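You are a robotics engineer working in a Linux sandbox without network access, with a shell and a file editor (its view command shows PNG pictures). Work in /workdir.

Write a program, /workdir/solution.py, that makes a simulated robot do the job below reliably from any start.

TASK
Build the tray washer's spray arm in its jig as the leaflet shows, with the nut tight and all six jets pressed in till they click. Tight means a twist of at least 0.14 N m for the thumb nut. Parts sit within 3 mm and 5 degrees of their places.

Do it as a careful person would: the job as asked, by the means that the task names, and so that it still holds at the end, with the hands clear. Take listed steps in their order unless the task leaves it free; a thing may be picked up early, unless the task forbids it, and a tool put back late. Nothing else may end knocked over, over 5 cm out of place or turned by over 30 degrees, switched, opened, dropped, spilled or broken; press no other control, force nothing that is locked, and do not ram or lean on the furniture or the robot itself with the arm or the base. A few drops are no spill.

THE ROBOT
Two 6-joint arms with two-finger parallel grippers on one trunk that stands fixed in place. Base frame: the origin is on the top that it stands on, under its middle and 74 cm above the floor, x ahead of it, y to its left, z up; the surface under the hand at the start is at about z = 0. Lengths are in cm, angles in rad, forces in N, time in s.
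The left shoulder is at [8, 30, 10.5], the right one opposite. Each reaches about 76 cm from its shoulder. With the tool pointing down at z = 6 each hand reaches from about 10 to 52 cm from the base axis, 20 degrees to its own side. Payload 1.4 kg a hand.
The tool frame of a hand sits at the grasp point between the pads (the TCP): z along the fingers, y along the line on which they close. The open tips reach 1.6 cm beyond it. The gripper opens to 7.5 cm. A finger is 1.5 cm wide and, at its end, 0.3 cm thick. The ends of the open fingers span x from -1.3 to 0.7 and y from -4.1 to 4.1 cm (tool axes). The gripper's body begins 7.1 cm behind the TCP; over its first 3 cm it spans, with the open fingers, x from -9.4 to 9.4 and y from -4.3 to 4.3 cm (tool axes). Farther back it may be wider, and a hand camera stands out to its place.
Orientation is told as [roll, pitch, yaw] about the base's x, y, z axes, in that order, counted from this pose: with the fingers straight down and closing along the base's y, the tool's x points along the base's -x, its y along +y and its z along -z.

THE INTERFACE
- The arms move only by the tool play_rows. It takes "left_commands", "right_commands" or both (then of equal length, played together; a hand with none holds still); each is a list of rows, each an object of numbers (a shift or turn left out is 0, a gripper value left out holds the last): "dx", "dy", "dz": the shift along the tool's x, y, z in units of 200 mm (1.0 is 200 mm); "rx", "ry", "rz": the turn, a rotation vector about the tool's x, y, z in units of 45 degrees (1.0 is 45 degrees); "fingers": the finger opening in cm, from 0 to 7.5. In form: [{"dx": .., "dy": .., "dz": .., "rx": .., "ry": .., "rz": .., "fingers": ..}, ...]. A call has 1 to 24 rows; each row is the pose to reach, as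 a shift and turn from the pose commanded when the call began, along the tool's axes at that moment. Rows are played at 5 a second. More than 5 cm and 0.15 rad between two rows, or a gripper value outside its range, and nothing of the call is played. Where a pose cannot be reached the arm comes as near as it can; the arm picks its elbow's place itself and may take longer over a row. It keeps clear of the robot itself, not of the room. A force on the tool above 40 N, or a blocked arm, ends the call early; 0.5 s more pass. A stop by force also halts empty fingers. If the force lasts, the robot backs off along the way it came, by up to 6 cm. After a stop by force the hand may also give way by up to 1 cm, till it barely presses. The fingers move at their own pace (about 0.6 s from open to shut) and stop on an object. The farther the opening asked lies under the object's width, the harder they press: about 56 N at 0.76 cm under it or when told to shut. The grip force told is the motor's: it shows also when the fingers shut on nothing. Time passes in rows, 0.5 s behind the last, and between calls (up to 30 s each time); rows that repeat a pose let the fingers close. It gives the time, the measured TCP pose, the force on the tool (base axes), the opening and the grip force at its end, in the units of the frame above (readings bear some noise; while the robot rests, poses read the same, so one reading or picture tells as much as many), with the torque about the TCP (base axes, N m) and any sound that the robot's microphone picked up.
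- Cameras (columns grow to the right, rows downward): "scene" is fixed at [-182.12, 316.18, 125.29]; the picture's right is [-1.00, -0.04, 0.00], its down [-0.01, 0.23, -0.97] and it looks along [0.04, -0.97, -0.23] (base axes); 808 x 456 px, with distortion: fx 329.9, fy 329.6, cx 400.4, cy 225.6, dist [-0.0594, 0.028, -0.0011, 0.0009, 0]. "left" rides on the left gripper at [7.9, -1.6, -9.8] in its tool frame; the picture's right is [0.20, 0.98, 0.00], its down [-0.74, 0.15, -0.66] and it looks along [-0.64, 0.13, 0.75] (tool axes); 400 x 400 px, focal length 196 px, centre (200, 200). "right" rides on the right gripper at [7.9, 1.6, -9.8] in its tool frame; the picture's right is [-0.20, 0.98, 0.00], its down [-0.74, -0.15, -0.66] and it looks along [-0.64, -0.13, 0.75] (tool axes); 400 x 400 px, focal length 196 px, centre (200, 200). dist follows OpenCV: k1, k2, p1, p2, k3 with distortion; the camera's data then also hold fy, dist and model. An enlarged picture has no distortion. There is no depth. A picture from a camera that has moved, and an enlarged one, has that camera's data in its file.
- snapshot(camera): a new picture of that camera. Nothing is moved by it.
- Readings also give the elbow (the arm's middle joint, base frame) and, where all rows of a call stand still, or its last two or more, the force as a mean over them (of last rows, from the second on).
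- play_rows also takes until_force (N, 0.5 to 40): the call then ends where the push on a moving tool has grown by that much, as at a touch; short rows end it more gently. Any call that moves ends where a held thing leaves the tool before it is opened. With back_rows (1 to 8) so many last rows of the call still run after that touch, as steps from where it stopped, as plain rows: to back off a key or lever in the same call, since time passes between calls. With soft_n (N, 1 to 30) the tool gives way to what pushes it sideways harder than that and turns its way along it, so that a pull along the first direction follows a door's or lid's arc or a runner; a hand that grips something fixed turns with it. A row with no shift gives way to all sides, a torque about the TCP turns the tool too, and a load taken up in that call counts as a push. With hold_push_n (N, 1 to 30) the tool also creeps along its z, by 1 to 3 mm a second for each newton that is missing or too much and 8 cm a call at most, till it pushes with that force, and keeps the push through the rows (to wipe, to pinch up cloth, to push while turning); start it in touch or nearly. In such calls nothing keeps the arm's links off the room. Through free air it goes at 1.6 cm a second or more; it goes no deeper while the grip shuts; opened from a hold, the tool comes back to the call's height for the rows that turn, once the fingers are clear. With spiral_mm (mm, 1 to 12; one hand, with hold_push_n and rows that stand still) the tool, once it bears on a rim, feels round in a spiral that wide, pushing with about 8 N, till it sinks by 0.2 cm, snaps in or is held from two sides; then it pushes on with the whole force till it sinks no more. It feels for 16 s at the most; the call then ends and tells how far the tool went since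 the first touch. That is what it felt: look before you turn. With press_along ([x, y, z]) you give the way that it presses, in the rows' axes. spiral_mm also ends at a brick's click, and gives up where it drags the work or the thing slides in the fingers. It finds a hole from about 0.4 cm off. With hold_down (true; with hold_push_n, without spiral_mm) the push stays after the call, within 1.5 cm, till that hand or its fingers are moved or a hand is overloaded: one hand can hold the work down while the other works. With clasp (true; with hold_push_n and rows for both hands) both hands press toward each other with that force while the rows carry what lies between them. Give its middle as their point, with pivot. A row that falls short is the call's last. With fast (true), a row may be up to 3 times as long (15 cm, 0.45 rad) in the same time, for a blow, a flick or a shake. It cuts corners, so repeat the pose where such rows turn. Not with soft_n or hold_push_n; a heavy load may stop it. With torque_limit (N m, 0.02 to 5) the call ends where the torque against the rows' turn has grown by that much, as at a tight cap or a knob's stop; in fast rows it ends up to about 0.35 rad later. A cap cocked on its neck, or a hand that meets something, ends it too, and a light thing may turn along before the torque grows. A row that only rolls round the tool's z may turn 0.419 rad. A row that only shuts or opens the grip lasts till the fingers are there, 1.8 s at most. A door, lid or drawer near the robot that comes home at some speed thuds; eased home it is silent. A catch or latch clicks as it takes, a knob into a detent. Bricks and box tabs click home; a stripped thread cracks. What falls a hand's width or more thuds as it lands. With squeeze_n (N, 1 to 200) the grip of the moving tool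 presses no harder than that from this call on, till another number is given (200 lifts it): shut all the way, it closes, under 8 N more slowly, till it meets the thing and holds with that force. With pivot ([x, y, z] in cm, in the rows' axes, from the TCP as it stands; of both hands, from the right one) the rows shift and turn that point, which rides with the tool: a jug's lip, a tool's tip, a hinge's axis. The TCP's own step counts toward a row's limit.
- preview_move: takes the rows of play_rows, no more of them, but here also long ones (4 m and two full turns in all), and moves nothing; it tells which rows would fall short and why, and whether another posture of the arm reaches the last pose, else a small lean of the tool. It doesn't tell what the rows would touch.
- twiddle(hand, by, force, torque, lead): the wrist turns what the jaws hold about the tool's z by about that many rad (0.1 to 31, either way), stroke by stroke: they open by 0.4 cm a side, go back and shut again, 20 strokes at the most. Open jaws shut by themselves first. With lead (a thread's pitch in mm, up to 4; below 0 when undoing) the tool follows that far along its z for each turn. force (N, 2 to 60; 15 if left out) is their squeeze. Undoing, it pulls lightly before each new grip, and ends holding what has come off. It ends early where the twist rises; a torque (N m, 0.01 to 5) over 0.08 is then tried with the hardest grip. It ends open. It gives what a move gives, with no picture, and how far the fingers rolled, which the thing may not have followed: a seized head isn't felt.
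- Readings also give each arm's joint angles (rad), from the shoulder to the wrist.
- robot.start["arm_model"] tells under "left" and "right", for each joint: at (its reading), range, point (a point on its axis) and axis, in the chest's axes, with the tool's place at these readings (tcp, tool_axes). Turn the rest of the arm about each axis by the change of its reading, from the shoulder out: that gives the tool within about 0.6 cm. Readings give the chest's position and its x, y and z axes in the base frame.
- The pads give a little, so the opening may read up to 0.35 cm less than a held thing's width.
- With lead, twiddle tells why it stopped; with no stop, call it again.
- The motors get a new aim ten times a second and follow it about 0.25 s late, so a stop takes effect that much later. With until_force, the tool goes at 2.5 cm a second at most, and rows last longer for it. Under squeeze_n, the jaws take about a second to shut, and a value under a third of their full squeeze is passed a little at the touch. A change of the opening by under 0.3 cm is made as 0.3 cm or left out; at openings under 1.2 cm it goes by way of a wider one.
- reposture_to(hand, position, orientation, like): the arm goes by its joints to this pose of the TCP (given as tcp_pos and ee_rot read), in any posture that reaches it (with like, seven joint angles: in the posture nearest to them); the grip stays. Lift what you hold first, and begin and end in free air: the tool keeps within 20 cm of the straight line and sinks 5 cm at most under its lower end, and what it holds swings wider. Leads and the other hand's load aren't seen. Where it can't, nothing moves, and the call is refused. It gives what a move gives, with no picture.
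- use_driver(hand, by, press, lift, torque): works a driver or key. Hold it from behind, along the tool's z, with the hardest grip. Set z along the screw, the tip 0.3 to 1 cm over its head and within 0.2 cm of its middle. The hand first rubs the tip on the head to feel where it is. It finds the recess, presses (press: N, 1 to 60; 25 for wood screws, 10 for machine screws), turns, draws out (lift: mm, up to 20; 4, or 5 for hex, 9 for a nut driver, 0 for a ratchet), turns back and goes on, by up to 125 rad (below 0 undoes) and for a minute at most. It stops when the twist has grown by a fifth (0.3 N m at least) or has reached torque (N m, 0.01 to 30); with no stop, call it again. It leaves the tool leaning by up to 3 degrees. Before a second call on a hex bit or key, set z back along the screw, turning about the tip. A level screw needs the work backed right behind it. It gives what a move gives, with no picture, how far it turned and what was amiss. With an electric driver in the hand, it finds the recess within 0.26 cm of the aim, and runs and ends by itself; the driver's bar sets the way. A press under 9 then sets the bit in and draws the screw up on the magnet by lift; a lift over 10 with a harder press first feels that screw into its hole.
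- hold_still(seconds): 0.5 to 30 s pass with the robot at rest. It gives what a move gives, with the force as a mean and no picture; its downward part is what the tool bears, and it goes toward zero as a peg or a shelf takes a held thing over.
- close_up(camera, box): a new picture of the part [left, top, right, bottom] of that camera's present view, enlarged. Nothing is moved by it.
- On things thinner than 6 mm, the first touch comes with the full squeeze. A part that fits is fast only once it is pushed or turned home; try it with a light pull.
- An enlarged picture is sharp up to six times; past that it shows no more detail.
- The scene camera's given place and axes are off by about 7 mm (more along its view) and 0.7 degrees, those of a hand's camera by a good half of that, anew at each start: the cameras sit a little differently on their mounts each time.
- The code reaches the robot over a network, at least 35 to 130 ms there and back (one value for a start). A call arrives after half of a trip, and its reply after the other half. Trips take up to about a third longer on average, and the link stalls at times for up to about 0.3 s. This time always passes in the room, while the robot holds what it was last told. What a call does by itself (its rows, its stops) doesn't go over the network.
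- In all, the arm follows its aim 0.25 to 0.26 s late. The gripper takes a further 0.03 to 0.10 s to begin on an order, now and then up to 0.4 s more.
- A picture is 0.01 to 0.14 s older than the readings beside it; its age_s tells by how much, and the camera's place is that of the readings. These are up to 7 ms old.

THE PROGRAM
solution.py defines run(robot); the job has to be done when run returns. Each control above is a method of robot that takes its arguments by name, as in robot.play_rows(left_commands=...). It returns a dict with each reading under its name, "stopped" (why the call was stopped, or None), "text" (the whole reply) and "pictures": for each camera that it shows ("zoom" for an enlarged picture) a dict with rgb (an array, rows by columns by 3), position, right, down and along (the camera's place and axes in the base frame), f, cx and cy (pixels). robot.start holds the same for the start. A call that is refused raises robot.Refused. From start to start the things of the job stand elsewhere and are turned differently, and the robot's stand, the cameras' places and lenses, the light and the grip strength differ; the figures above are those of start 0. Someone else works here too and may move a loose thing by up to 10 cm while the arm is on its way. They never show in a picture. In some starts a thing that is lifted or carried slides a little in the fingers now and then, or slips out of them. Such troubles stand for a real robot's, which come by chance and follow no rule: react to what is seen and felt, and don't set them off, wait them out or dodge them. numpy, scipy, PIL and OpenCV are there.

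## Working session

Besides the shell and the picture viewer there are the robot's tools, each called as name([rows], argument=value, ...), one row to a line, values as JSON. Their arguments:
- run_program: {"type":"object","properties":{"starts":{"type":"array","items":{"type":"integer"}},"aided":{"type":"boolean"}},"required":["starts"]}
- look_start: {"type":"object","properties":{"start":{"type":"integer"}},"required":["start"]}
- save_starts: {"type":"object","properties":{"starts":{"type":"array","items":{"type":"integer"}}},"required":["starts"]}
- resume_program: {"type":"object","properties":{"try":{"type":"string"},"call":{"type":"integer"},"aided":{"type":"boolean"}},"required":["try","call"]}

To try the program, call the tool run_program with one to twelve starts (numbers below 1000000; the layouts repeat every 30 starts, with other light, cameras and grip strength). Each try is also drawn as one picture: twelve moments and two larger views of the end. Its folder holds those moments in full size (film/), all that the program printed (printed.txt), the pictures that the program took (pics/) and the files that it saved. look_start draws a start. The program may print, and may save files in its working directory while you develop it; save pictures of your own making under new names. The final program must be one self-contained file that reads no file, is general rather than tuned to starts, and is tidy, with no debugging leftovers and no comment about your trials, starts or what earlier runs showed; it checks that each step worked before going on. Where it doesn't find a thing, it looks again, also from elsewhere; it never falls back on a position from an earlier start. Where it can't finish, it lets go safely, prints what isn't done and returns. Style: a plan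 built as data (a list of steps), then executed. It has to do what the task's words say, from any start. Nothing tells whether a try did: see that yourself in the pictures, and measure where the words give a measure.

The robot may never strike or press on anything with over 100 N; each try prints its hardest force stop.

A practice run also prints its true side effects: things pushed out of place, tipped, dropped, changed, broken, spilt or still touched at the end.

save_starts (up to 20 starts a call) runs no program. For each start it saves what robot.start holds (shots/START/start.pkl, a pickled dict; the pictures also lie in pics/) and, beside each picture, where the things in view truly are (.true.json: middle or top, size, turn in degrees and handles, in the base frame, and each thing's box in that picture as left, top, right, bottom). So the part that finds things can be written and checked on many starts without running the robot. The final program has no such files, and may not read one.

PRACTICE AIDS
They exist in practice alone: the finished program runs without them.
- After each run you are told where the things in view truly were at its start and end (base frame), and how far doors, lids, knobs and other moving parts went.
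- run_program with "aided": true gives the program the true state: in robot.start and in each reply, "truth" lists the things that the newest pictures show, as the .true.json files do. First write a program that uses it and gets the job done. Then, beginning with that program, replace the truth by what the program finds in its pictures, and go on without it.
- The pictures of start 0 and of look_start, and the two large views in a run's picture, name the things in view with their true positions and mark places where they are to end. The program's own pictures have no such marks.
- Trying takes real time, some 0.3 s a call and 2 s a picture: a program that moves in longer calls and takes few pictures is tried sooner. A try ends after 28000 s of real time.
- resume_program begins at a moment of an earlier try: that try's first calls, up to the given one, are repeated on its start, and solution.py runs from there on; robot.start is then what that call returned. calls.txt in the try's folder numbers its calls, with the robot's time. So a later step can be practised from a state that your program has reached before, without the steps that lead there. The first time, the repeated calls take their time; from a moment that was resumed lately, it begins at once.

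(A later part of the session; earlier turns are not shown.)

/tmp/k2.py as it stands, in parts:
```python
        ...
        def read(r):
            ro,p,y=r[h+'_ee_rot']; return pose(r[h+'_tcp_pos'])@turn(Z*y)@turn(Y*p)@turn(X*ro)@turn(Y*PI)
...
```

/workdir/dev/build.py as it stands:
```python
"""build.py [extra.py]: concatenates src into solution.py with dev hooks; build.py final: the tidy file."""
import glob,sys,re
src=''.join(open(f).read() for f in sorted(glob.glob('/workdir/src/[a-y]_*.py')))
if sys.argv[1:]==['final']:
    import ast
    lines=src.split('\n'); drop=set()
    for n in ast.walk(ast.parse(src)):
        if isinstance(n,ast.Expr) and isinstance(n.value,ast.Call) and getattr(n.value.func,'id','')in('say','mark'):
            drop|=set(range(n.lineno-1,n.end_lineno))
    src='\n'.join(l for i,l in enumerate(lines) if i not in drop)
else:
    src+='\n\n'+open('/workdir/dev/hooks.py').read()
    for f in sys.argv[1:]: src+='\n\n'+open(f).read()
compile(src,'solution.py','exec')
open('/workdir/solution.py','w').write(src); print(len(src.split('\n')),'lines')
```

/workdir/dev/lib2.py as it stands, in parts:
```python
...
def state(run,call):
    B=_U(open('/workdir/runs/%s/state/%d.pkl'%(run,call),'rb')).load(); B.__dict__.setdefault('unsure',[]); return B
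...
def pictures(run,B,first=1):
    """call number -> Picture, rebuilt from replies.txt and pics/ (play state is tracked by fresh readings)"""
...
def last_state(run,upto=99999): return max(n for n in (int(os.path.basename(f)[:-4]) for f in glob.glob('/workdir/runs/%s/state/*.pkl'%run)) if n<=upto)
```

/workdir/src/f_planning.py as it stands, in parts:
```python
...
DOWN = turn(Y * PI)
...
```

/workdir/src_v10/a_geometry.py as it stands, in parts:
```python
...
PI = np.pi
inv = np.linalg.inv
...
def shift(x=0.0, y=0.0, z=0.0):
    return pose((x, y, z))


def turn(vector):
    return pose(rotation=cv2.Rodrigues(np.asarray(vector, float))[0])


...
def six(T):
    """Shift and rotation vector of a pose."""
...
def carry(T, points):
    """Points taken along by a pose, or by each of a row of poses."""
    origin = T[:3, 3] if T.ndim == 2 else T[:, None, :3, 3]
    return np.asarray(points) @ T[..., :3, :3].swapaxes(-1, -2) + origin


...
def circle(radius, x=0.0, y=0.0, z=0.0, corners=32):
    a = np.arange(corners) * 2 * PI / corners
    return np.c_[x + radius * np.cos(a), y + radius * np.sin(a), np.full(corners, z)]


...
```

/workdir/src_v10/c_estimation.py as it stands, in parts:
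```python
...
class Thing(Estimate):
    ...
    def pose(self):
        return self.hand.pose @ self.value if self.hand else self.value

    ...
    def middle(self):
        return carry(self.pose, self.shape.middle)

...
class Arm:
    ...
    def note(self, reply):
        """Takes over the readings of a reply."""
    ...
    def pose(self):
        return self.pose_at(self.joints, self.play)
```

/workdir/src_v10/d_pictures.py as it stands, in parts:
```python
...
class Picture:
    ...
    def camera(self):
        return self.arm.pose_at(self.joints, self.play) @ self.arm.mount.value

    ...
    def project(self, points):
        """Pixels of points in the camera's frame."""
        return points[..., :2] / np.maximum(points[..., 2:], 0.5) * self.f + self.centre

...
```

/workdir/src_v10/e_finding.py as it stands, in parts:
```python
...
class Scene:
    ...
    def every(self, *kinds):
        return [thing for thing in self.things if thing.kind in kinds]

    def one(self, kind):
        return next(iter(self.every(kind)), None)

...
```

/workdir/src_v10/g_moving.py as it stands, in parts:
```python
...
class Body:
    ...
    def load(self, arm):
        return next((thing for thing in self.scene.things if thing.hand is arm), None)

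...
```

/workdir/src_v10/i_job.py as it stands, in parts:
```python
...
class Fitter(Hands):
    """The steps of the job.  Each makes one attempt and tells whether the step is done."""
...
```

View /tmp/m.png

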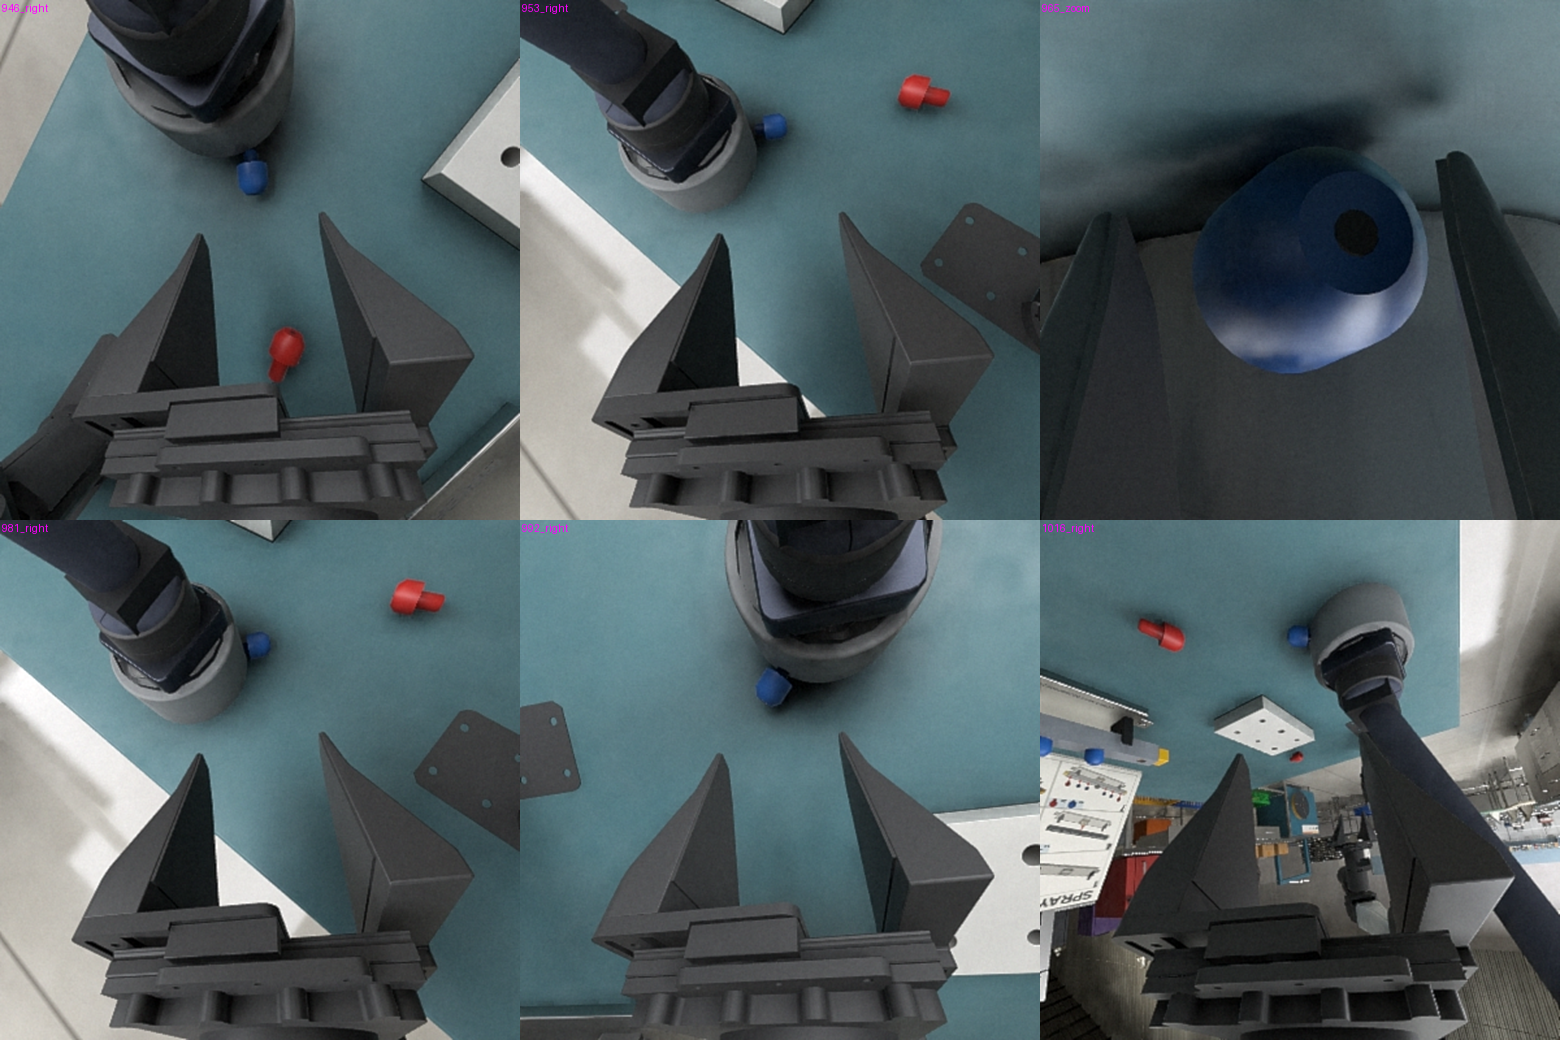

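```bash
cd /workdir; cat dev/lib2.py; sed -n 260,300p src/e_finding.py; sed -n 410,523p src/e_finding.py
```

```text
exec(open('/workdir/dev/lib.py').read())
_s=say
exec(compile(open('/workdir/dev/hooks.py').read(),'hooks','exec'))
say=_s; Scene.fit=_fit; _D['robot']=None
_U.find_class=lambda s,m,n: globals()[n] if m.startswith('<') or m=='__main__' else pickle.Unpickler.find_class(s,m,n)
def state(run,call):
    B=_U(open('/workdir/runs/%s/state/%d.pkl'%(run,call),'rb')).load(); B.__dict__.setdefault('unsure',[]); return B
import re
def pictures(run,B,first=1):
    """call number -> Picture, rebuilt from replies.txt and pics/ (play state is tracked by fresh readings)"""
    d='/workdir/runs/%s/'%run; A={a.name:a for a in B.arms}; out={}
    files=sorted((f for f in glob.glob(d+'pics/*.png') if not os.path.basename(f).startswith('000')),key=lambda f:int(os.path.basename(f).split('_')[0]))
    play={h:0. for h in A}; j0={}; gap={}; jt={}
    for l in open(d+'replies.txt'):
        n,c=l.split()[:2]
        if 'left_tcp_pos' in l:
            for h in A:
                q=eval(re.search(h+r'_joint angles: (\[.*?\])',l).group(1))[0]; play[h]=np.clip(play[h]-q+j0.get(h,q),-Arm.PLAY,Arm.PLAY); j0[h]=q
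                g=lambda k: eval(re.search(h+'_'+k+r': (\[.*?\])',l).group(1)); r,p_,y=g('ee_rot'); jt[h]=A[h].chain.inverse(pose(g('tcp_pos'))@turn(Z*y)@turn(Y*p_)@turn(X*r)@turn(Y*PI)); co=np.array(g('joint angles'))[Chain.USED]
                if not abs(jt[h]-co).max()<.03: jt[h]=co
                gap[h]=float(re.search(h+r'_finger_gap: (\S+)',l).group(1))
        if c in('snapshot','close_up'):
            h=re.search(r"'camera': '(\w+)'",l).group(1); f=files.pop(0); J=json.load(open(f[:-3]+'json'))
            J['rgb']=cv2.imread(f)[:,:,::-1]; p=Picture(A[h],J); p.play=play[h]; p.gap=gap[h]; p.joints=jt[h]; p.told=camera_pose(J); out[int(n)]=p
    return out
def old(run,call):
    B=state(run,call); B.scene.__dict__.setdefault('fallen',set())
    for t in B.scene.things: t.__dict__.setdefault('in_the_way',False)
    return B
def last_state(run,upto=99999): return max(n for n in (int(os.path.basename(f)[:-4]) for f in glob.glob('/workdir/runs/%s/state/*.pkl'%run)) if n<=upto)
                taken[top.within(thing.corners, 0.5)] = -0.1
            yaws = np.arange(0, 2 * PI if kind == "leaflet" else PI, PI / 45)
            thing, tried = Thing(self.belief, kind, np.eye(4), 1.0), []
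            if kind == "tube" and kind in self.fallen:
                thing.shape = ROLLED_TUBE
            spread = (1.2, 1.2, 0.01 if kind in ("jig", "tube") else 0.3, 0.002, 0.002, 0.04)
            for x, y, yaw in top.matches(taken, pattern, yaws, 3):
                thing.put(spot_at(x, y, yaw), spread)
                views = self.best_views(pictures, thing.shape, thing.pose)
                fits = [self.fit(picture, thing).quality for picture in views[:4]]
                tried.append((sum(fits) / max(len(fits), 2), thing.pose, views))
            quality, place, views = max(tried, key=lambda entry: entry[0])
            say("#", kind, np.array([t[0] for t in tried]))
            if quality > 0.35:
                thing.put(place, spread)
                self.things.append(thing)
                for picture in views[:12]:
                    self.measure(picture, thing, 0.4)

    def unexplained(self, picture, colour, but=()):
        """How far pixels are of a colour; nan where the gripper or a known thing is in view."""
        back = inv(picture.camera)
        known = [(thing.shape, back @ thing.pose) for thing in self.things if thing not in but
                 and not (thing.kind in ("jig", "holder") and colour in HUES)]
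        return np.where(picture.room() & ~picture.cover(known, 2), picture.shows(colour), np.nan)

    def recognise(self, pictures, kinds, spot, reach, but=()):
        """The (quality, kind, pose) of the small thing that shows within reach of a spot."""
        colour, guesses, floor = COLOURS[kinds[0]], [], self.floor(spot)
        views = []
        for picture in pictures:
            share = picture.shows(colour)
            open_share = self.unexplained(picture, colour, but)
            views.append((picture, np.where(np.isnan(open_share), 0.3 * share - 0.3, 2 * share - 1)
                          .astype(np.float32), inv(picture.camera)))
        for kind in kinds:
            for number, rest in enumerate(RESTS[kind]):
                upright = abs(rest[2, 2]) > 0.99 and kind != "stopper"
                for yaw in np.arange(24 if not upright else 1 if kind in ROUND else 6) * PI / 12:
                    place = spot_at(spot[0], spot[1], yaw, floor) @ rest
                    score, middle, spots = 0.0, carry(place, SHAPES[kind].middle), []
                else:
                    votes = cv2.blur(votes, (3, 3))
                cell = np.unravel_index((votes * left).argmax(), votes.shape)
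                spot = GRID[cell].astype(float)
                if votes[cell] * left[cell] < 0.15:
                    break
                left &= norm(GRID - spot, axis=-1) > 1.2
                views = self.best_views(pictures, SHAPES["nut"], shift(*spot[:2], self.floor(spot)))
                if views:
                    quality, kind, place = self.recognise(views[:3], kinds, spot, 2.0)
                    say("#", colour, spot, round(votes[cell], 2), kind, round(quality, 2))
                    if quality > 0.35:
                        self.things.append(Thing(self.belief, kind, place, ROUGHLY))

    def find_on_tops(self, pictures, kind):
        """Looks by its outline alone for a part on the jig or the holder."""
        thing, tried = Thing(self.belief, kind, np.eye(4), 1.0), []
        for base in self.every("jig", "holder"):
            xs, ys = (np.arange(0.7 - half, half, 1.4) for half in base.shape.half[:2])
            for x, y, _ in carry(base.pose, list(itertools.product(xs, ys, [0]))):
                thing.put(shift(x, y, self.floor((x, y))), (0.4, 0.4, 0.02, 0.005, 0.005, 0.005))
                views = self.best_views(pictures, thing.shape, thing.pose)[:2]
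                fits = [self.fit(picture, thing) for picture in views]
                if fits:
                    tried.append((np.mean([fit.quality * ramp(fit.expected, 60, 100) for fit in fits]),
                                  views[0].camera @ fits[0].pose))
        say("# tops", kind, np.sort([t[0] for t in tried])[-8:])
        quality, place = max(tried, key=lambda entry: entry[0], default=(0, None))
        if quality > 0.72:
            thing.put(place, ROUGHLY)
            self.things.append(thing)

    def missing(self):
        """The colours of which a part is not known."""
        return list(dict.fromkeys(COLOURS[k] for k in COUNTS if len(self.every(k)) < COUNTS[k]))

    def loose(self):
        return [t for t in self.every("tube", *COUNTS) if t.seat is None and t.hand is None]

    def off_site(self, thing):
        """How far a part lies from where the work is done; the axle and the tube may lie there."""
        if thing.kind in ("axle", "tube"):
            return np.inf
        return SITE.distance(carry(inv(self.one("jig").pose), thing.corners)).min()

    def neighbour(self, thing, within):
        """The loose part that lies nearest to a thing, if any lies within a distance."""
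        points = carry(thing.pose, thing.shape.points[::3])
        gaps = {other: other.shape.distance(carry(inv(other.pose), points)).min()
                for other in self.loose() if other is not thing}
        return min((other for other in gaps if gaps[other] < within), key=gaps.get, default=None)

    def blame_neighbour(self, thing, within):
        other = self.neighbour(thing, within)
        if other:
            other.in_the_way = True

    def is_gone(self, picture, thing):
        """Whether the picture shows a thing's place well, but not its colour there."""
        T = inv(picture.camera) @ thing.pose
        middle = carry(T, thing.shape.middle)
        if middle[2] < 5 or norm(middle) > 35 or not picture.inside(picture.project(middle), 15):
            return False
        whole = picture.cover([(thing.shape, T)])
        nearer = [(shape, place) for shape, place in self.blockers(picture, thing.shape, T, [thing])
                  if shape.hides(carry(inv(place) @ T, thing.shape.points[::10]),
                                 inv(place)[:3, 3], 0).mean() > 0.2]
        free = whole & picture.room() & ~picture.cover(nearer)
        colour = COLOURS.get(thing.kind, "grey")
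        for other in set(HUES) - {colour}:
            free &= picture.shows(other) < 0.5
        return free.sum() > 0.6 * whole.sum() and belongs(picture.tones(1), colour)[free].mean() < 0.25

    def review(self, pictures, but=None):
        """Brings what is known up to date with some pictures of the camera's whole view."""
        for picture in pictures:
            for thing in self.every(*PATTERNS):
                if thing.hand is None and self.best_views([picture], thing.shape, thing.pose):
                    fixed = thing.kind == "jig" or thing.seat
                    slack = picture.arm.stray if fixed else functools.partial(thing.stir, 2 * NUDGED)
                    self.measure(picture, thing, 0.55, slack)
            for thing in self.loose():
                if thing is not but and self.is_gone(picture, thing):
                    say("# gone", thing.kind, thing.middle)
                    self.things.remove(thing)
        if not all(map(self.one, PATTERNS)):
            self.find_large(pictures)
        if self.missing():
            self.find_small(pictures, self.missing())

    def room(self, points, spare, but):
        return room_among([t for t in self.things if t.hand is None and t not in but], points, spare)

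    def clearance(self, arm, joints, gaps, load=None, but=()):
        """For each posture, the room that the arm leaves to the table, and to the things."""
        links = arm.chain.links(joints + arm.offset.value + arm.drift.value)
        stand = arm.stand.value @ inv(arm.foot)
        tools = stand @ links[-1] @ arm.chain.tool
        points, opening, spare = arm.body
        points = points + np.broadcast_to(gaps, len(joints))[:, None, None] * opening
        guarded = room_among(self.guards, carry(arm.chain.forward(joints), points[:, ::3]),
                             np.where(opening[::3, 1], 2.0, 1.0))
        wrists = (links[3] @ np.r_[arm.chain.wrist, 1])[:, :2]
        other = next(other for other in self.arms if other is not arm)
        guarded = np.minimum(guarded, norm(wrists - other.foot[:2, 3], axis=1) - APART)
        if load is not None:
            extra = carry(load.value, load.shape.points[::1 + len(load.shape.points) // 150])
            points = np.concatenate([points, np.broadcast_to(extra, (len(joints),) + extra.shape)], 1)
            spare = np.r_[spare, np.zeros(len(extra))]
        elbow, bend = arm.chain.point[2:4]
        balls = [(links[3], arm.chain.wrist), (links[2], bend), (links[2], (elbow + bend) / 2)]
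        balls = np.stack([(stand @ link @ np.r_[point, 1])[:, :3] for link, point in balls], 1)
        points, spare = np.concatenate([carry(tools, points), balls], 1), np.r_[spare, 5, 5, 5]
        return (points[..., 2] - spare).min(1), np.minimum(self.room(points, spare, but), guarded)
```

```bash
cd /workdir && cat > /tmp/p1.py <<'E'
exec(open('/workdir/dev/lib2.py').read())
import ast
tiles=[]
for run in sorted(os.path.basename(d) for d in glob.glob('/workdir/runs/053_*')+glob.glob('/workdir/runs/047_*')):
    try:
        n=last_state(run); B=state(run,n)
    except Exception as e: print(run,e); continue
    tr=None
    for l in open('/workdir/runs/%s/truth.txt'%run):
        for t in ast.literal_eval(l.partition(' ')[2]) if 'brass axle' in l else []:
            if t[0]=='brass axle': tr=t[1]
    ax=B.scene.one('axle'); jig=B.scene.one('jig')
    yaw=(np.degrees(np.arctan2(jig.pose[1,0],jig.pose[0,0]))%180)-90
    print(run,'axle err',(ax.middle-tr)[:2],'jig yaw',round(yaw,1),'feet',[t.middle[:2] for t in B.scene.every('foot')])
E
python /tmp/p1.py 2>&1 | tail -30; grep -n "def calibrate_joints" -A48 src/*.py | cut -d- -f3- | cut -c1-130; grep -n "^class Arm" -A62 src/c_estimation.py | cut -d- -f2- | cut -c1-130
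```

```text
047_start101 axle err [-0.25 -0.05] jig yaw -45.0 feet [array([ 6.24, 29.36]), array([  6.66, -29.37])]
047_start102 axle err [-0.23 -0.13] jig yaw -0.3 feet [array([ 4.57, 30.47]), array([  7.36, -30.4 ])]
047_start103 axle err [-0.36  0.24] jig yaw -0.7 feet [array([ 7.19, 29.77]), array([  6.05, -29.88])]
047_start104 axle err [0.16 0.08] jig yaw -0.0 feet [array([ 4.9 , 29.74]), array([  7.2 , -30.23])]
047_start105 axle err [ 0.53 -0.04] jig yaw -0.4 feet [array([ 5.37, 30.53]), array([  6.1 , -29.22])]
047_start106 axle err [-0.21  0.31] jig yaw 0.2 feet [array([ 5.1, 29.8]), array([  4.09, -30.33])]
047_start120 axle err [-0.3  -0.19] jig yaw -0.4 feet [array([ 6.68, 29.39]), array([  3.5 , -30.32])]
047_start123 axle err [-0.66 -0.15] jig yaw -44.9 feet [array([ 7.02, 30.38]), array([  6.12, -29.49])]
047_start153 axle err [-0.09  0.07] jig yaw -45.0 feet [array([ 6.9 , 30.39]), array([  6.08, -29.52])]
047_start183 axle err [-0.19  0.12] jig yaw -44.8 feet [array([ 7.13, 30.37]), array([  5.89, -29.58])]
047_start90 axle err [-0.15 -0.15] jig yaw -0.6 feet [array([ 6.8 , 29.32]), array([  3.36, -30.33])]
047_start93 axle err [-0.15 -0.03] jig yaw -45.0 feet [array([ 6.91, 30.39]), array([  6.12, -29.46])]
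053_start107 axle err [-0.2  -0.23] jig yaw -0.4 feet [array([ 6.42, 29.7 ]), array([  4.92, -29.77])]
053_start108 axle err [-0.48 -0.04] jig yaw -0.9 feet [array([ 5.71, 30.14]), array([  7.82, -30.1 ])]
053_start109 axle err [ 0.05 -0.27] jig yaw 0.3 feet [array([ 7.47, 30.2 ]), array([  5.02, -30.36])]
053_start110 axle err [-0.05  0.1 ] jig yaw 0.1 feet [array([ 5.91, 30.94]), array([  4.95, -29.41])]
053_start111 axle err [-0.12 -0.06] jig yaw 0.3 feet [array([ 7.31, 29.56]), array([  6.45, -29.79])]
053_start112 axle err [-0.32 -0.01] jig yaw 0.1 feet [array([ 5.49, 29.86]), array([  6.58, -30.27])]
053_start113 axle err [-0.2  -0.01] jig yaw 0.2 feet [array([ 6.22, 30.04]), array([  6.04, -30.14])]
053_start114 axle err [-0.34 -0.06] jig yaw 0.7 feet [array([ 7.36, 30.5 ]), array([  7.27, -30.3 ])]
053_start115 axle err [-0.19  0.1 ] jig yaw 0.3 feet [array([ 7.97, 30.31]), array([  5.8 , -30.22])]
053_start150 axle err [-0.29 -0.3 ] jig yaw 1.0 feet [array([ 6.8 , 29.38]), array([  3.41, -30.27])]
053_start213 axle err [-0.49  0.17] jig yaw -44.8 feet [array([ 7.14, 30.24]), array([  5.87, -29.57])]
053_start243 axle err [0.06 0.21] jig yaw -45.2 feet [array([ 7.13, 30.25]), array([  5.89, -29.52])]
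src/e_finding.py:7:def calibrate_joints(belief, arms, pictures):
    """Estimates the joints' offsets from points of the room that show in two pictures."""
    sift, features = cv2.SIFT_create(contrastThreshold=0.02), []
    for picture in pictures:
        grey = cv2.cvtColor(picture.rgb, cv2.COLOR_RGB2GRAY)
        points, marks = sift.detectAndCompute(grey, picture.room().astype(np.uint8))
        features.append((picture.rays(np.array([p.pt for p in points]).reshape(-1, 2)), marks))
    matches = []
    for (i, (a, marks_a)), (j, (b, marks_b)) in itertools.combinations(enumerate(features), 2):
        if min(len(a), len(b)) > 5 and norm((pictures[i].camera - pictures[j].camera)[:3, 3]) > 3:
            pairs = cv2.BFMatcher().knnMatch(marks_a, marks_b, 2)
            good = [m for m, second in pairs if m.distance < 0.72 * second.distance]
            if len(good) > 5:
                matches += [np.r_[i, j, a[m.queryIdx], b[m.trainIdx]] for m in good]
    matches = np.array(matches)

    def misses():
        cameras = np.array([picture.camera for picture in pictures])
        first, second = cameras[matches[:, 0].astype(int)], cameras[matches[:, 1].astype(int)]
        a = (first[:, :3, :3] @ matches[:, 2:5, None])[..., 0]
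        b = (second[:, :3, :3] @ matches[:, 5:8, None])[..., 0]
        base = unit(first[:, :3, 3] - second[:, :3, 3])
        lines = np.c_[(np.cross(base, a)[:, None] @ second[:, :3, :2])[:, 0],
                      (np.cross(base, b)[:, None] @ first[:, :3, :2])[:, 0]]
        return pictures[0].f * np.sum(np.cross(base, a) * b, axis=1) / norm(lines, axis=1)

    estimates = [estimate for arm in arms for estimate in (arm.stand, arm.offset, arm.mount)]
    belief.absorb(lambda: misses() / 8, estimates, widths=(4, 2, 1, 0.5, 0.25, 0.2, 0.2))
    for arm in arms:
        arm.offset.loosen(0.008)


CELL = 0.4
GRID = np.stack(np.meshgrid(np.arange(-12, 88, CELL), np.arange(-80, 80, CELL), 1.0, indexing="ij"),
                axis=-1)[:, :, 0].astype(np.float32)


class TopView:
    """Pictures laid over a grid on the table, each weighed by how well it shows a cell."""

    def __init__(self, pictures):
        self.pixels, self.weights = [], []
        for picture in pictures:
            points = carry(inv(picture.camera).astype(np.float32), GRID)
            pixels = picture.project(points).astype(np.float32)
            seen = picture.inside(pixels) & (points[..., 2] > 3)
            seen &= sample(picture.room().astype(np.uint8), pixels) > 0
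            self.pixels.append(pixels)
            self.weights.append(seen * (30 / norm(points, axis=-1)) ** 4)
201:class Arm:
    """The readings of one arm, and the estimates of their errors."""

    PLAY = 0.0023                   # how far the base joint may trail its motor
    DRIFT = np.array([0.002, 0.003, 0.003, 0.003, 0.003, 0.003])    # errors that vary with posture

    def __init__(self, belief, start, name):
        self.name, self.side, self.play = name, 1 if name == "left" else -1, 0.0
        chest = pose(start["chest position"], np.array(start["chest axes"]).T)
        self.chain = Chain(start["arm_model"][name], chest)
        self.joints = self.aim = self.drift_joints = self.chain.at
        self.way_out = None         # a free posture to go back to while the hand is close to things
        self.note(start)
        self.told_mount = inv(self.read) @ camera_pose(start["pictures"][name])
        self.mount = Estimate(belief, self.told_mount, (0.3, 0.3, 0.7, 0.006, 0.006, 0.006))
        self.offset = Estimate(belief, np.zeros(6), (0.012, 0.018, 0.018, 0.055, 0.055, 0.055))
        self.foot = pose(self.chain.point[0])
        self.stand = Estimate(belief, self.foot, (3, 3, 1.5, 0.01, 0.02, 1e-4))
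        self.drift = Estimate(belief, np.zeros(6), self.DRIFT)
        self.estimates = [self.stand, self.offset, self.drift, self.mount]
        self.body = gripper_points(self.told_mount)
        self.cast = np.zeros(3, np.float32)
        self.anchor(belief)

    def anchor(self, belief):
        """Uses that the fingertips lie within some millimetres of where they are read."""
        belief.absorb(lambda: (self.pose - self.read)[:3, 3] / 0.5, self.estimates)

    def note(self, reply):
        """Takes over the readings of a reply."""
        roll, pitch, yaw = reply[self.name + "_ee_rot"]
        self.read = (pose(reply[self.name + "_tcp_pos"]) @ turn(Z * yaw) @ turn(Y * pitch)
                     @ turn(X * roll) @ turn(Y * PI))
        coarse = np.array(reply[self.name + "_joint angles"])[Chain.USED]
        fine = self.chain.inverse(self.read)
        joints = fine if abs(fine - coarse).max() < 0.03 else coarse
        self.play = np.clip(self.play - joints[0] + self.joints[0], -self.PLAY, self.PLAY)
        self.joints = joints
        self.gap, self.grip = reply[self.name + "_finger_gap"], reply[self.name + "_finger_force"]
        self.force, self.torque = (np.array(reply[self.name + key]) for key in ("_force", "_ft_torque"))

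    def wander(self, joints):
        """Forgets of the drift as much as the way to this posture calls for."""
        way = abs(joints - self.drift_joints)
        kept = np.exp(-way / 0.15 - way.max() / 0.6)
        self.drift.value, self.drift_joints = self.drift.value * kept, joints
        self.drift.fade(kept)
        self.drift.loosen(self.DRIFT * np.sqrt(1 - kept ** 2))

    def stray(self):
        """Allows for an unusual error at the present posture."""
        self.drift.loosen(4 * self.DRIFT)

    def pose_at(self, joints, play=0.0):
        """Where the tool truly is at these joint readings."""
        joints = joints + self.offset.value + self.drift.value + play * np.eye(6)[0]
        return self.stand.value @ inv(self.foot) @ self.chain.forward(joints)

    def joints_for(self, poses):
        """The joint readings at which the tool truly has these poses."""
        joints = self.chain.inverse(self.foot @ inv(self.stand.value) @ poses)
        return joints - self.offset.value - self.drift.value
```

```bash
cd /workdir && cat > /tmp/p2.py <<'E'
exec(open('/workdir/dev/lib2.py').read())
run='053_start110'
n=sorted(int(os.path.basename(f)[:-4]) for f in glob.glob('/workdir/runs/%s/state/*.pkl'%run))[1]
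B=state(run,n); P=pictures(run,B); tiles=[]
for k,p in P.items():
    if k>n or p.enlarged: continue
    c=carry(inv(p.camera),np.array([[0,0,2.]]))
    u=p.project(c)[0]
    if c[0,2]<3 or not (20<u[0]<380 and 20<u[1]<300): continue
    s=4; im=cv2.resize((255*(p.rgb/255.)**.6).astype(np.uint8),None,fx=s,fy=s,interpolation=cv2.INTER_CUBIC)
    for r,z,col in ((5.0,0,(255,0,0)),(5.0,4.0,(0,255,0)),(3.5,9,(255,255,0)),(2,20,(0,255,255))):
        q=carry(inv(p.camera),circle(r,z=z,corners=72))
        for v in p.project(q[q[:,2]>1]): cv2.circle(im,tuple(np.round(v*s+s/2-.5).astype(int)),2,col,-1)
    x,y=np.clip((u*s-320).astype(int),0,1600-640); tiles.append(im[y:y+640,x:x+640]); print(k,p.camera[:3,3])
while len(tiles)%2: tiles.append(tiles[0]*0)
cv2.imwrite('/tmp/m.png',np.vstack([np.hstack(tiles[i:i+2]) for i in range(0,min(len(tiles),4),2)])[:,:,::-1])
E
python /tmp/p2.py
```

```text
14 [ 6.49 17.78 24.79]
42 [  6.28 -16.6   24.01]
```

View /tmp/m.png

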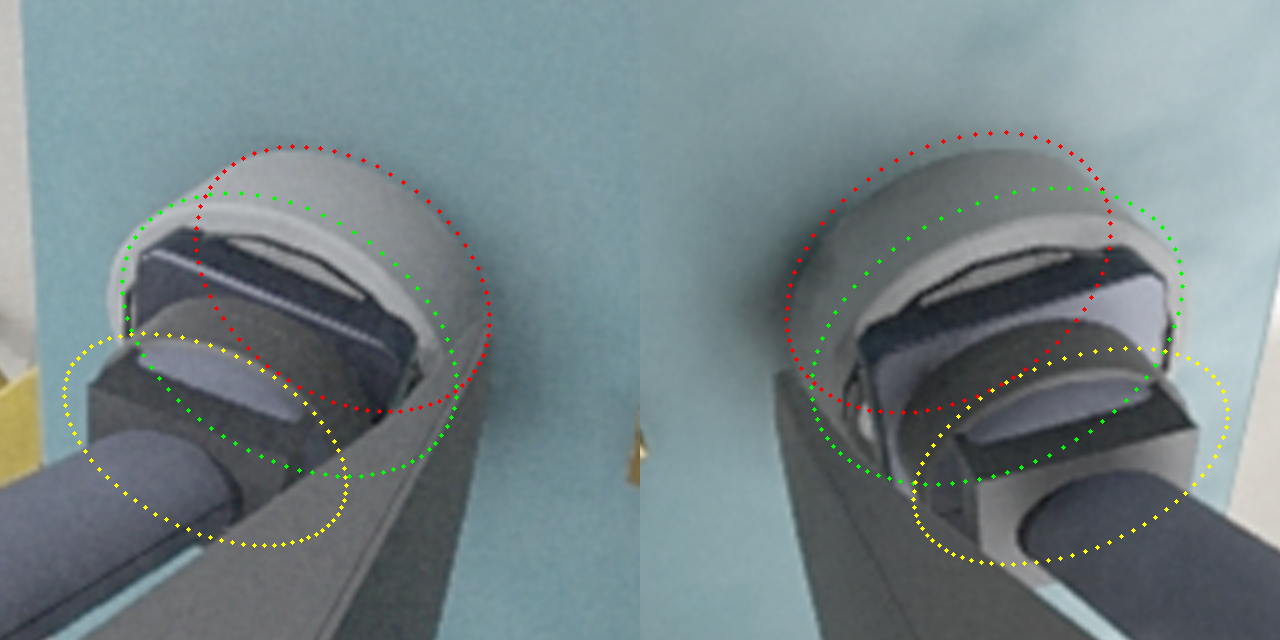

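```bash
cd /workdir && cat > /tmp/x.py <<'E'
def run(robot):
    now = robot.start
    class R:
        def __getattr__(s, k): return getattr(robot, k)
    r = R(); r.start = pickle.load(open('/workdir/shots/124/start.pkl', 'rb'))
    B = Fitter(r)
    for arm in B.arms: arm.note(now); arm.aim = arm.joints
    arm = B.arms[1]
    origin = arm.read
    def row(T): return dict(zip(("dx", "dy", "dz", "rx", "ry", "rz"), (six(inv(origin) @ T) / np.repeat([20, PI / 4], 3)).tolist()))
    for bearing in (-0.7, 0.0):
      for yaw, lean in ((PI, -0.85), (PI, -0.4), (PI, 0), (0, 0.5), (0, 0), (PI / 2, 0)):
        for z in (1.5,):
            Ts = [turn(Z * bearing) @ shift(rr, 0, z) @ turn(Z * yaw) @ DOWN @ turn(Y * lean) for rr in (20, 14, 12, 10, 9, 8, 7, 6, 5, 4, 3, 2)]
            t = robot.preview_move(right_commands=[row(shift(12, -5, 5) @ origin)] + [row(T) for T in Ts])['text']
            print(bearing, round(yaw, 1), lean, t[:420].replace('\n', ' | '))
E
python dev/build.py /tmp/x.py
```

```text
2639 lines
```

resume_program(try="054_start124", call=906, aided=true)

```text
start 124: the program ran to its end; ended at 1170 s after 12 calls; force stops 0; side effects: none; picture: runs/057_start124/film.png
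truly, at the start (base frame, cm): brass axle middle [41.1, -35.1, 3.4], turned -12.0 degrees; spray tube middle [18.9, -50.1, 1.3], turned -1.0 degrees; end stopper middle [42.7, 7.6, 1.0], turned -24.0 degrees; end stopper middle [42.3, -20.7, 1.0], turned 114.0 degrees; leaflet middle [61.1, -15.7, 13.3], turned -95.0 degrees; jet holder middle [19.7, 9.6, 1.2], turned -90.0 degrees
truly, at the end (base frame, cm): spray tube middle [32.5, -21.0, 5.1], turned 90.0 degrees; blue jet middle [5.6, -3.7, 1.0], turned -139.0 degrees; red jet middle [14.5, -12.5, 1.1], turned -74.0 degrees; jet holder middle [19.7, 9.6, 1.2], turned -90.0 degrees
-0.7 3.1 -0.85 right hand would fall short: row 1, 2, 9, 10, 11, 12, 13 (row 1: joint 6 at its end (1 is at the shoulder); short by 6.5 cm and 0.0 rad; no clear posture reaches the last pose from here)
-0.7 3.1 -0.4 right hand would fall short: row 1, 2, 7, 8, 9, 10, 11, 12, 13 (row 1: joint 6 at its end (1 is at the shoulder); short by 6.5 cm and 0.0 rad; no clear posture reaches the last pose from here)
-0.7 3.1 0 right hand would fall short: row 1, 2, 4, 5, 6, 7, 8, 9, 10, 11, 12, 13 (row 1: joint 6 at its end (1 is at the shoulder); short by 6.5 cm and 0.0 rad; no clear posture reaches the last pose from here)
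-0.7 0 0.5 right hand would fall short: row 1, 2, 3, 4, 5, 6, 7, 8, 9, 10, 11, 12, 13 (row 1: joint 6 at its end (1 is at the shoulder); short by 6.5 cm and 0.0 rad; no clear posture reaches the last pose from here)
-0.7 0 0 right hand would fall short: row 1, 2, 3, 4, 5, 6, 7, 8, 9, 10, 11, 12, 13 (row 1: joint 6 at its end (1 is at the shoulder); short by 6.5 cm and 0.0 rad; no clear posture reaches the last pose from here)
-0.7 1.6 0 right hand would fall short: row 1, 2, 7, 8, 9, 10, 11, 12, 13 (row 1: joint 6 at its end (1 is at the shoulder); short by 6.5 cm and 0.0 rad; no clear posture reaches the last pose from here)
0.0 3.1 -0.85 right hand would fall short: row 1, 2, 3, 4, 5, 6, 7, 9, 10, 11, 12, 13 (row 1: joint 6 at its end (1 is at the shoulder); short by 6.5 cm and 0.0 rad; no clear posture reaches the last pose from here)
0.0 3.1 -0.4 right hand would fall short: row 1, 2, 7, 8, 9, 10, 11, 12, 13 (row 1: joint 6 at its end (1 is at the shoulder); short by 6.5 cm and 0.0 rad; no clear posture reaches the last pose from here)
0.0 3.1 0 right hand would fall short: row 1, 2, 4, 5, 6, 7, 8, 9, 10, 11, 12, 13 (row 1: joint 6 at its end (1 is at the shoulder); short by 6.5 cm and 0.0 rad; no clear posture reaches the last pose from here)
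0.0 0 0.5 right hand would fall short: row 1, 2, 10, 11, 12, 13 (row 1: joint 6 at its end (1 is at the shoulder); short by 6.5 cm and 0.0 rad; no clear posture reaches the last pose from here)
0.0 0 0 right hand would fall short: row 1, 2, 5, 6, 7, 8, 9, 10, 11, 12, 13 (row 1: joint 6 at its end (1 is at the shoulder); short by 6.5 cm and 0.0 rad; no clear posture reaches the last pose from here)
0.0 1.6 0 right hand would fall short: row 1, 7, 8, 9, 10, 11, 12, 13 (row 1: joint 6 at its end (1 is at the shoulder); short by 6.5 cm and 0.0 rad; no clear posture reaches the last pose from here)
```

```bash
cd /workdir; for r in runs/047_* runs/053_* runs/041_* runs/042_*; do grep -H "out of reach" $r/replies.txt 2>/dev/null | sed -E 's/^runs\/([^/]*)\/replies.txt:([0-9]+) play_rows (\{[^}]*\}).*as far as the arm can: ([^|]*)\|.*/\1 \2 \3 \4/' | cut -c1-200; done | head -40; grep -n "class Chain" -A75 src/c_estimation.py | grep -n "room\|range\|limit" 
```

```text
047_start102 258 {'right_commands': 3, 'until_force': 20} row 2 (row 2: the arm would meet the robot's body; short by 0.4 cm and 0.0 rad) 
047_start102 259 {'right_commands': 2, 'until_force': 20} row 1 (row 1: the arm would meet the robot's body; short by 0.4 cm and 0.017 rad) 
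047_start102 260 {'right_commands': 2, 'until_force': 20} row 1 (row 1: the arm would meet the robot's body; short by 0.4 cm and 0.0 rad) 
047_start102 261 {'right_commands': 2, 'until_force': 20} row 1 (row 1: the arm would meet the robot's body; short by 0.4 cm and 0.0 rad) 
047_start102 263 {'right_commands': 2} row 1 (row 1: the arm would meet the robot's body; short by 0.4 cm and 0.017 rad) 
047_start102 264 {'right_commands': 2} row 1 (row 1: the arm would meet the robot's body; short by 0.5 cm and 0.017 rad) 
047_start106 458 {'left_commands': 3} row 2 (row 2: joint 4 at its end (1 is at the shoulder); short by 1.3 cm and 0.0 rad) 
047_start106 459 {'left_commands': 3} row 1 (row 1: joint 4 at its end (1 is at the shoulder); short by 0.6 cm and 0.0 rad) 
047_start153 417 {'left_commands': 22} row 1 (row 1: the arm can't take that pose from this posture; short by 0.4 cm and 0.017 rad) 
047_start183 414 {'left_commands': 22} row 4 (row 4: the arm can't take that pose from this posture; short by 2.0 cm and 0.052 rad) 
053_start213 209 {'left_commands': 22} row 11 (row 11: the arm can't take that pose from this posture; short by 2.9 cm and 0.087 rad) 
053_start243 404 {'left_commands': 22} row 2 (row 2: the arm can't take that pose from this posture; short by 1.8 cm and 0.052 rad) 
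041_start54 738 {'left_commands': 22} row 9 (row 9: the arm can't take that pose from this posture; short by 1.7 cm and 0.105 rad) 
041_start55 577 {'right_commands': 3, 'until_force': 20} row 2 (row 2: the arm would meet the robot's body; short by 0.8 cm and 0.0 rad) 
041_start55 578 {'right_commands': 2, 'until_force': 20} row 1 (row 1: the arm would meet the robot's body; short by 0.8 cm and 0.0 rad) 
041_start55 579 {'right_commands': 2, 'until_force': 20} row 1 (row 1: the arm would meet the robot's body; short by 0.6 cm and 0.0 rad) 
041_start55 580 {'right_commands': 2, 'until_force': 20} row 1 (row 1: the arm would meet the robot's body; short by 0.6 cm and 0.0 rad) 
041_start55 582 {'right_commands': 2} row 1 (row 1: the arm would meet the robot's body; short by 0.5 cm and 0.0 rad) 
041_start55 583 {'right_commands': 2} row 1 (row 1: the arm would meet the robot's body; short by 0.5 cm and 0.0 rad) 
041_start63 439 {'left_commands': 22} row 2 (row 2: the arm can't take that pose from this posture; short by 2.2 cm and 0.07 rad) 
042_start85 1528 {'left_commands': 3} row 2 (row 2: joint 4 at its end (1 is at the shoulder); short by 0.6 cm and 0.035 rad) 
042_start85 1531 {'left_commands': 22} row 4 (row 4: joint 4 at its end (1 is at the shoulder); short by 2.3 cm and 0.017 rad) 
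042_start85 1981 {'left_commands': 2, 'until_force': 20} row 1 (row 1: the arm would meet the robot's body; short by 0.6 cm and 0.0 rad) 
042_start85 1982 {'left_commands': 2, 'until_force': 20} row 1 (row 1: the arm would meet the robot's body; short by 0.9 cm and 0.0 rad) 
042_start85 1983 {'left_commands': 2, 'until_force': 20} row 1 (row 1: the arm would meet the robot's body; short by 0.9 cm and 0.0 rad) 
042_start85 1984 {'left_commands': 2, 'until_force': 20} row 1 (row 1: the arm would meet the robot's body; short by 0.9 cm and 0.0 rad) 
042_start85 1986 {'left_commands': 2} row 1 (row 1: the arm would meet the robot's body; short by 0.9 cm and 0.0 rad) 
042_start85 1987 {'left_commands': 2} row 1 (row 1: the arm would meet the robot's body; short by 0.9 cm and 0.0 rad) 
042_start85 2112 {'left_commands': 3, 'until_force': 20} row 2 (row 2: the arm would meet the robot's body; short by 0.9 cm and 0.0 rad) 
042_start85 2113 {'left_commands': 2, 'until_force': 20} row 1 (row 1: the arm would meet the robot's body; short by 1.0 cm and 0.0 rad) 
042_start85 2114 {'left_commands': 2, 'until_force': 20} row 1 (row 1: the arm would meet the robot's body; short by 1.0 cm and 0.0 rad) 
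042_start85 2115 {'left_commands': 2, 'until_force': 20} row 1 (row 1: the arm would meet the robot's body; short by 0.9 cm and 0.0 rad) 
042_start85 2117 {'left_commands': 2} row 1 (row 1: the arm would meet the robot's body; short by 1.0 cm and 0.0 rad) 
042_start85 2118 {'left_commands': 2} row 1 (row 1: the arm would meet the robot's body; short by 0.9 cm and 0.0 rad) 
8:25-        self.at, self.range, point, axis = (np.array(model[key], float)[self.USED]
9:26-                                            for key in ("at", "range", "point", "axis"))
23:40-        hinges = [self.hinge(j, q[..., j] - self.at[j]) for j in range(6)]
57:74-    def room(self, q):
58:75-        """How far the joints are from their nearest limit."""
59:76-        room = np.minimum(q - self.range[:, 0], self.range[:, 1] - q)
60:77-        room[..., 2] -= 0.35
61:78-        return np.nan_to_num(room.min(-1), nan=-1.0)
69:86-        self.index = len(belief.covariance) + np.arange(6)
```

```bash
cd /workdir && for p in "047_start153 417" "047_start183 414" "053_start243 404" "041_start54 738" "041_start63 439" "053_start213 209"; do set -- $p; echo == $p; for k in -1 0 1 2; do n=$(($2+k)); grep "^$n " runs/$1/replies.txt | sed -E 's/^([0-9]+ [a-z_]+ \{[^}]*\}).*clock: ([0-9.]+) \| left_tcp_pos: (\[[^]]*\]).*left_joint angles: (\[[^]]*\]).*/\1 \2 \3 \4/' | cut -c1-170; done; awk -v a=$(($2-3)) -v b=$(($2+4)) '$1>=a && $1<=b && /TROUBLE|route/' runs/$1/log.txt | cut -c1-150; done; sed -n 20,80p src/c_estimation.py
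```

```text
== 047_start153 417
416 play_rows {'left_commands': 22} 616.2 [13.83, 12.57, 56.41] [1.576, -0.675, 0.0, 1.295, 0.813, 1.803, -1.286]
417 play_rows {'left_commands': 22} 617.0 [12.84, 13.67, 57.16] [1.943, -0.719, 0.0, 1.323, 0.759, 2.115, -1.384]
418 play_rows {'left_commands': 22} 622.2 [1.64, 11.78, 26.12] [2.34, -0.534, 0.0, 1.78, 1.422, 2.047, -0.515]
419 play_rows {'left_commands': 13} 625.4 [-4.26, 10.91, 8.78] [2.185, -0.14, 0.0, 2.096, 1.105, 1.583, -0.586]
415 # route 13.70 30 3 [2.04 1.51]
415 # route 23.00 30 3 [1.29 1.92]
421 # route 1.90 0 2 [1.94 2.01]
== 047_start183 414
413 play_rows {'left_commands': 22} 597.3 [14.21, 12.06, 56.32] [1.452, -0.656, 0.0, 1.281, 0.813, 1.689, -1.206]
414 play_rows {'left_commands': 22} 598.9 [11.77, 14.03, 53.75] [1.229, -0.782, 0.0, 1.388, 0.86, 1.333, -1.204]
415 play_rows {'left_commands': 22} 604.0 [0.52, 11.7, 23.07] [2.286, -0.536, 0.0, 1.874, 1.346, 1.923, -0.539]
416 play_rows {'left_commands': 11} 606.8 [-4.79, 10.86, 9.06] [2.197, -0.133, 0.0, 2.079, 1.112, 1.578, -0.574]
412 # route 16.00 90 3 [2.19 1.59]
412 # route 23.40 30 3 [1.46 2.  ]
418 # route 1.80 0 2 [2.15 2.01]
== 053_start243 404
403 play_rows {'left_commands': 22} 582.1 [14.18, 11.84, 56.64] [1.494, -0.649, 0.0, 1.279, 0.806, 1.73, -1.251]
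404 play_rows {'left_commands': 22} 583.0 [12.74, 13.93, 57.69] [1.78, -0.717, 0.0, 1.304, 0.771, 1.934, -1.342]
405 play_rows {'left_commands': 22} 588.0 [1.57, 11.71, 26.49] [2.342, -0.532, 0.0, 1.766, 1.424, 2.047, -0.517]
406 play_rows {'left_commands': 13} 591.1 [-4.57, 10.75, 9.09] [2.192, -0.134, 0.0, 2.079, 1.114, 1.583, -0.579]
402 # route 16.80 90 3 [2.2  1.59]
402 # route 24.50 30 3 [1.46 1.99]
408 # route 1.90 0 2 [1.98 2.01]
== 041_start54 738
737 play_rows {'left_commands': 22} 1001.0 [-5.73, 20.85, 53.53] [1.595, -0.963, 0.0, 1.599, 0.482, 0.867, 0.218]
738 play_rows {'left_commands': 22} 1003.4 [4.18, 13.4, 44.26] [1.464, -0.946, 0.0, 1.681, 0.845, 1.501, 0.588]
740 play_rows {'left_commands': 22} 1009.1 [14.55, 2.65, 39.92] [1.061, -0.613, 0.0, 1.721, 0.826, 1.48, 1.532]
736 # route 11.00 30 3 [1.12 1.93]
739 # TROUBLE press a blue jet in Refused('row 1 steps farther than a row can; nothing moved')
739 # route 6.80 1 3 [5.   1.93]
== 041_start63 439
438 play_rows {'left_commands': 22} 633.4 [13.97, 11.91, 56.01] [1.503, -0.658, 0.0, 1.286, 0.819, 1.731, -1.199]
439 play_rows {'left_commands': 22} 634.4 [12.78, 13.93, 57.16] [1.684, -0.716, 0.0, 1.295, 0.799, 1.848, -1.258]
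440 play_rows {'left_commands': 22} 639.5 [1.57, 11.93, 26.28] [2.334, -0.545, 0.0, 1.775, 1.417, 2.028, -0.508]
441 play_rows {'left_commands': 13} 642.6 [-4.22, 11.15, 9.13] [2.187, -0.152, 0.0, 2.091, 1.122, 1.578, -0.585]
437 # route 23.50 30 3 [1.44 1.99]
443 # route 2.00 0 2 [1.77 2.01]
== 053_start213 209
208 play_rows {'left_commands': 22} 275.6 [28.51, 9.58, 29.81] [0.89, -0.382, 0.0, 1.669, 1.112, 2.101, 1.511]
209 play_rows {'left_commands': 22} 278.5 [11.78, 13.12, 52.13] [1.368, -0.826, 0.0, 1.503, 0.845, 1.96, 1.504]
211 play_rows {'left_commands': 22} 286.5 [36.06, 13.37, 19.74] [0.864, -0.073, 0.0, 1.833, 0.963, 2.601, 1.304]
207 # route 9.10 30 3 [3.41 2.27]
210 # TROUBLE put the bearing ring over the axle Refused('row 1 steps farther than a row can; nothing moved')
210 # route 6.80 17 3 [5.   3.04]
210 # route 7.00 17 3 [5.   3.04]

    USED = [0, 1, 3, 4, 5, 6]
    STIFFNESS = np.array([8000, 8000, 8000, 1000, 1000, 1000])      # of the motors, in N cm / rad

    def __init__(self, model, chest):
        self.at, self.range, point, axis = (np.array(model[key], float)[self.USED]
                                            for key in ("at", "range", "point", "axis"))
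        self.point, self.axis = carry(chest, point), unit(axis) @ chest[:3, :3].T
        self.tool = chest @ pose(model["tcp"], squared(np.array(model["tool_axes"]).T))
        self.wrist = self.point[5] + self.axis[5] * (self.axis[5] @ (self.point[4] - self.point[5]))
        self.wrist_in_tool = inv(self.tool) @ np.r_[self.wrist, 1]

    def hinge(self, joint, angles):
        T = np.zeros(np.shape(angles) + (4, 4))
        T[..., :3, :3] = rotations(self.axis[joint], angles)
        T[..., :3, 3] = self.point[joint] - T[..., :3, :3] @ self.point[joint]
        T[..., 3, 3] = 1
        return T

    def links(self, q):
        hinges = [self.hinge(j, q[..., j] - self.at[j]) for j in range(6)]
        return list(itertools.accumulate(hinges, np.matmul))

    def forward(self, q):
        return self.links(q)[-1] @ self.tool

    def inverse(self, T):
        """The joint angles with the elbow up; nan where the arm is too short."""
        point, axis, across = self.point, self.axis, self.axis[1]
        x0, z0 = self.tool[:3, 0], self.tool[:3, 2]
        wrist = (T @ self.wrist_in_tool)[..., :3]
        base = angle_about(axis[0], self.wrist - point[0], wrist - point[0])
        T = self.hinge(0, -base) @ T
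        x, z, wrist = T[..., :3, 0], T[..., :3, 2], (T @ self.wrist_in_tool)[..., :3]
        sign = np.sign(across @ np.cross(axis[4], z0))
        side = np.arcsin(np.clip(sign * z @ across, -1, 1)) - np.arcsin(sign * z0 @ across)
        pitch = angle_about(across, rotations(axis[4], side) @ z0, z)
        reach = wrist + rotations(across, pitch) @ (point[3] - self.wrist) - point[1]
        upper, lower = point[2] - point[1], point[3] - point[2]
        cosine = (np.sum(reach ** 2, -1) - upper @ upper - lower @ lower) / (
            2 * norm(upper) * norm(lower))
        elbow = np.arccos(np.where(abs(cosine) < 1, cosine, np.nan))
        elbow = elbow - angle_about(across, upper, lower)
        shoulder = angle_about(across, upper + rotations(across, elbow) @ lower, reach)
        back = rotations(axis[4], -side) @ rotations(across, -pitch)
        roll = angle_about(axis[5], x0, (back @ x[..., None])[..., 0])
        return self.at + np.stack([base, shoulder, elbow, pitch - shoulder - elbow, side, roll], -1)

    def lead(self, q, force):
        """How far the motors' aims must lead the joints for the pads to push with a force."""
        tools = self.forward(q[..., None, :] + 1e-4 * np.eye(7, 6, -1))
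        work = (tools @ np.r_[PAD, 1])[..., :3] @ force
        return (work[..., 1:] - work[..., :1]) / 1e-4 / self.STIFFNESS

    def room(self, q):
        """How far the joints are from their nearest limit."""
        room = np.minimum(q - self.range[:, 0], self.range[:, 1] - q)
        room[..., 2] -= 0.35
        return np.nan_to_num(room.min(-1), nan=-1.0)
```

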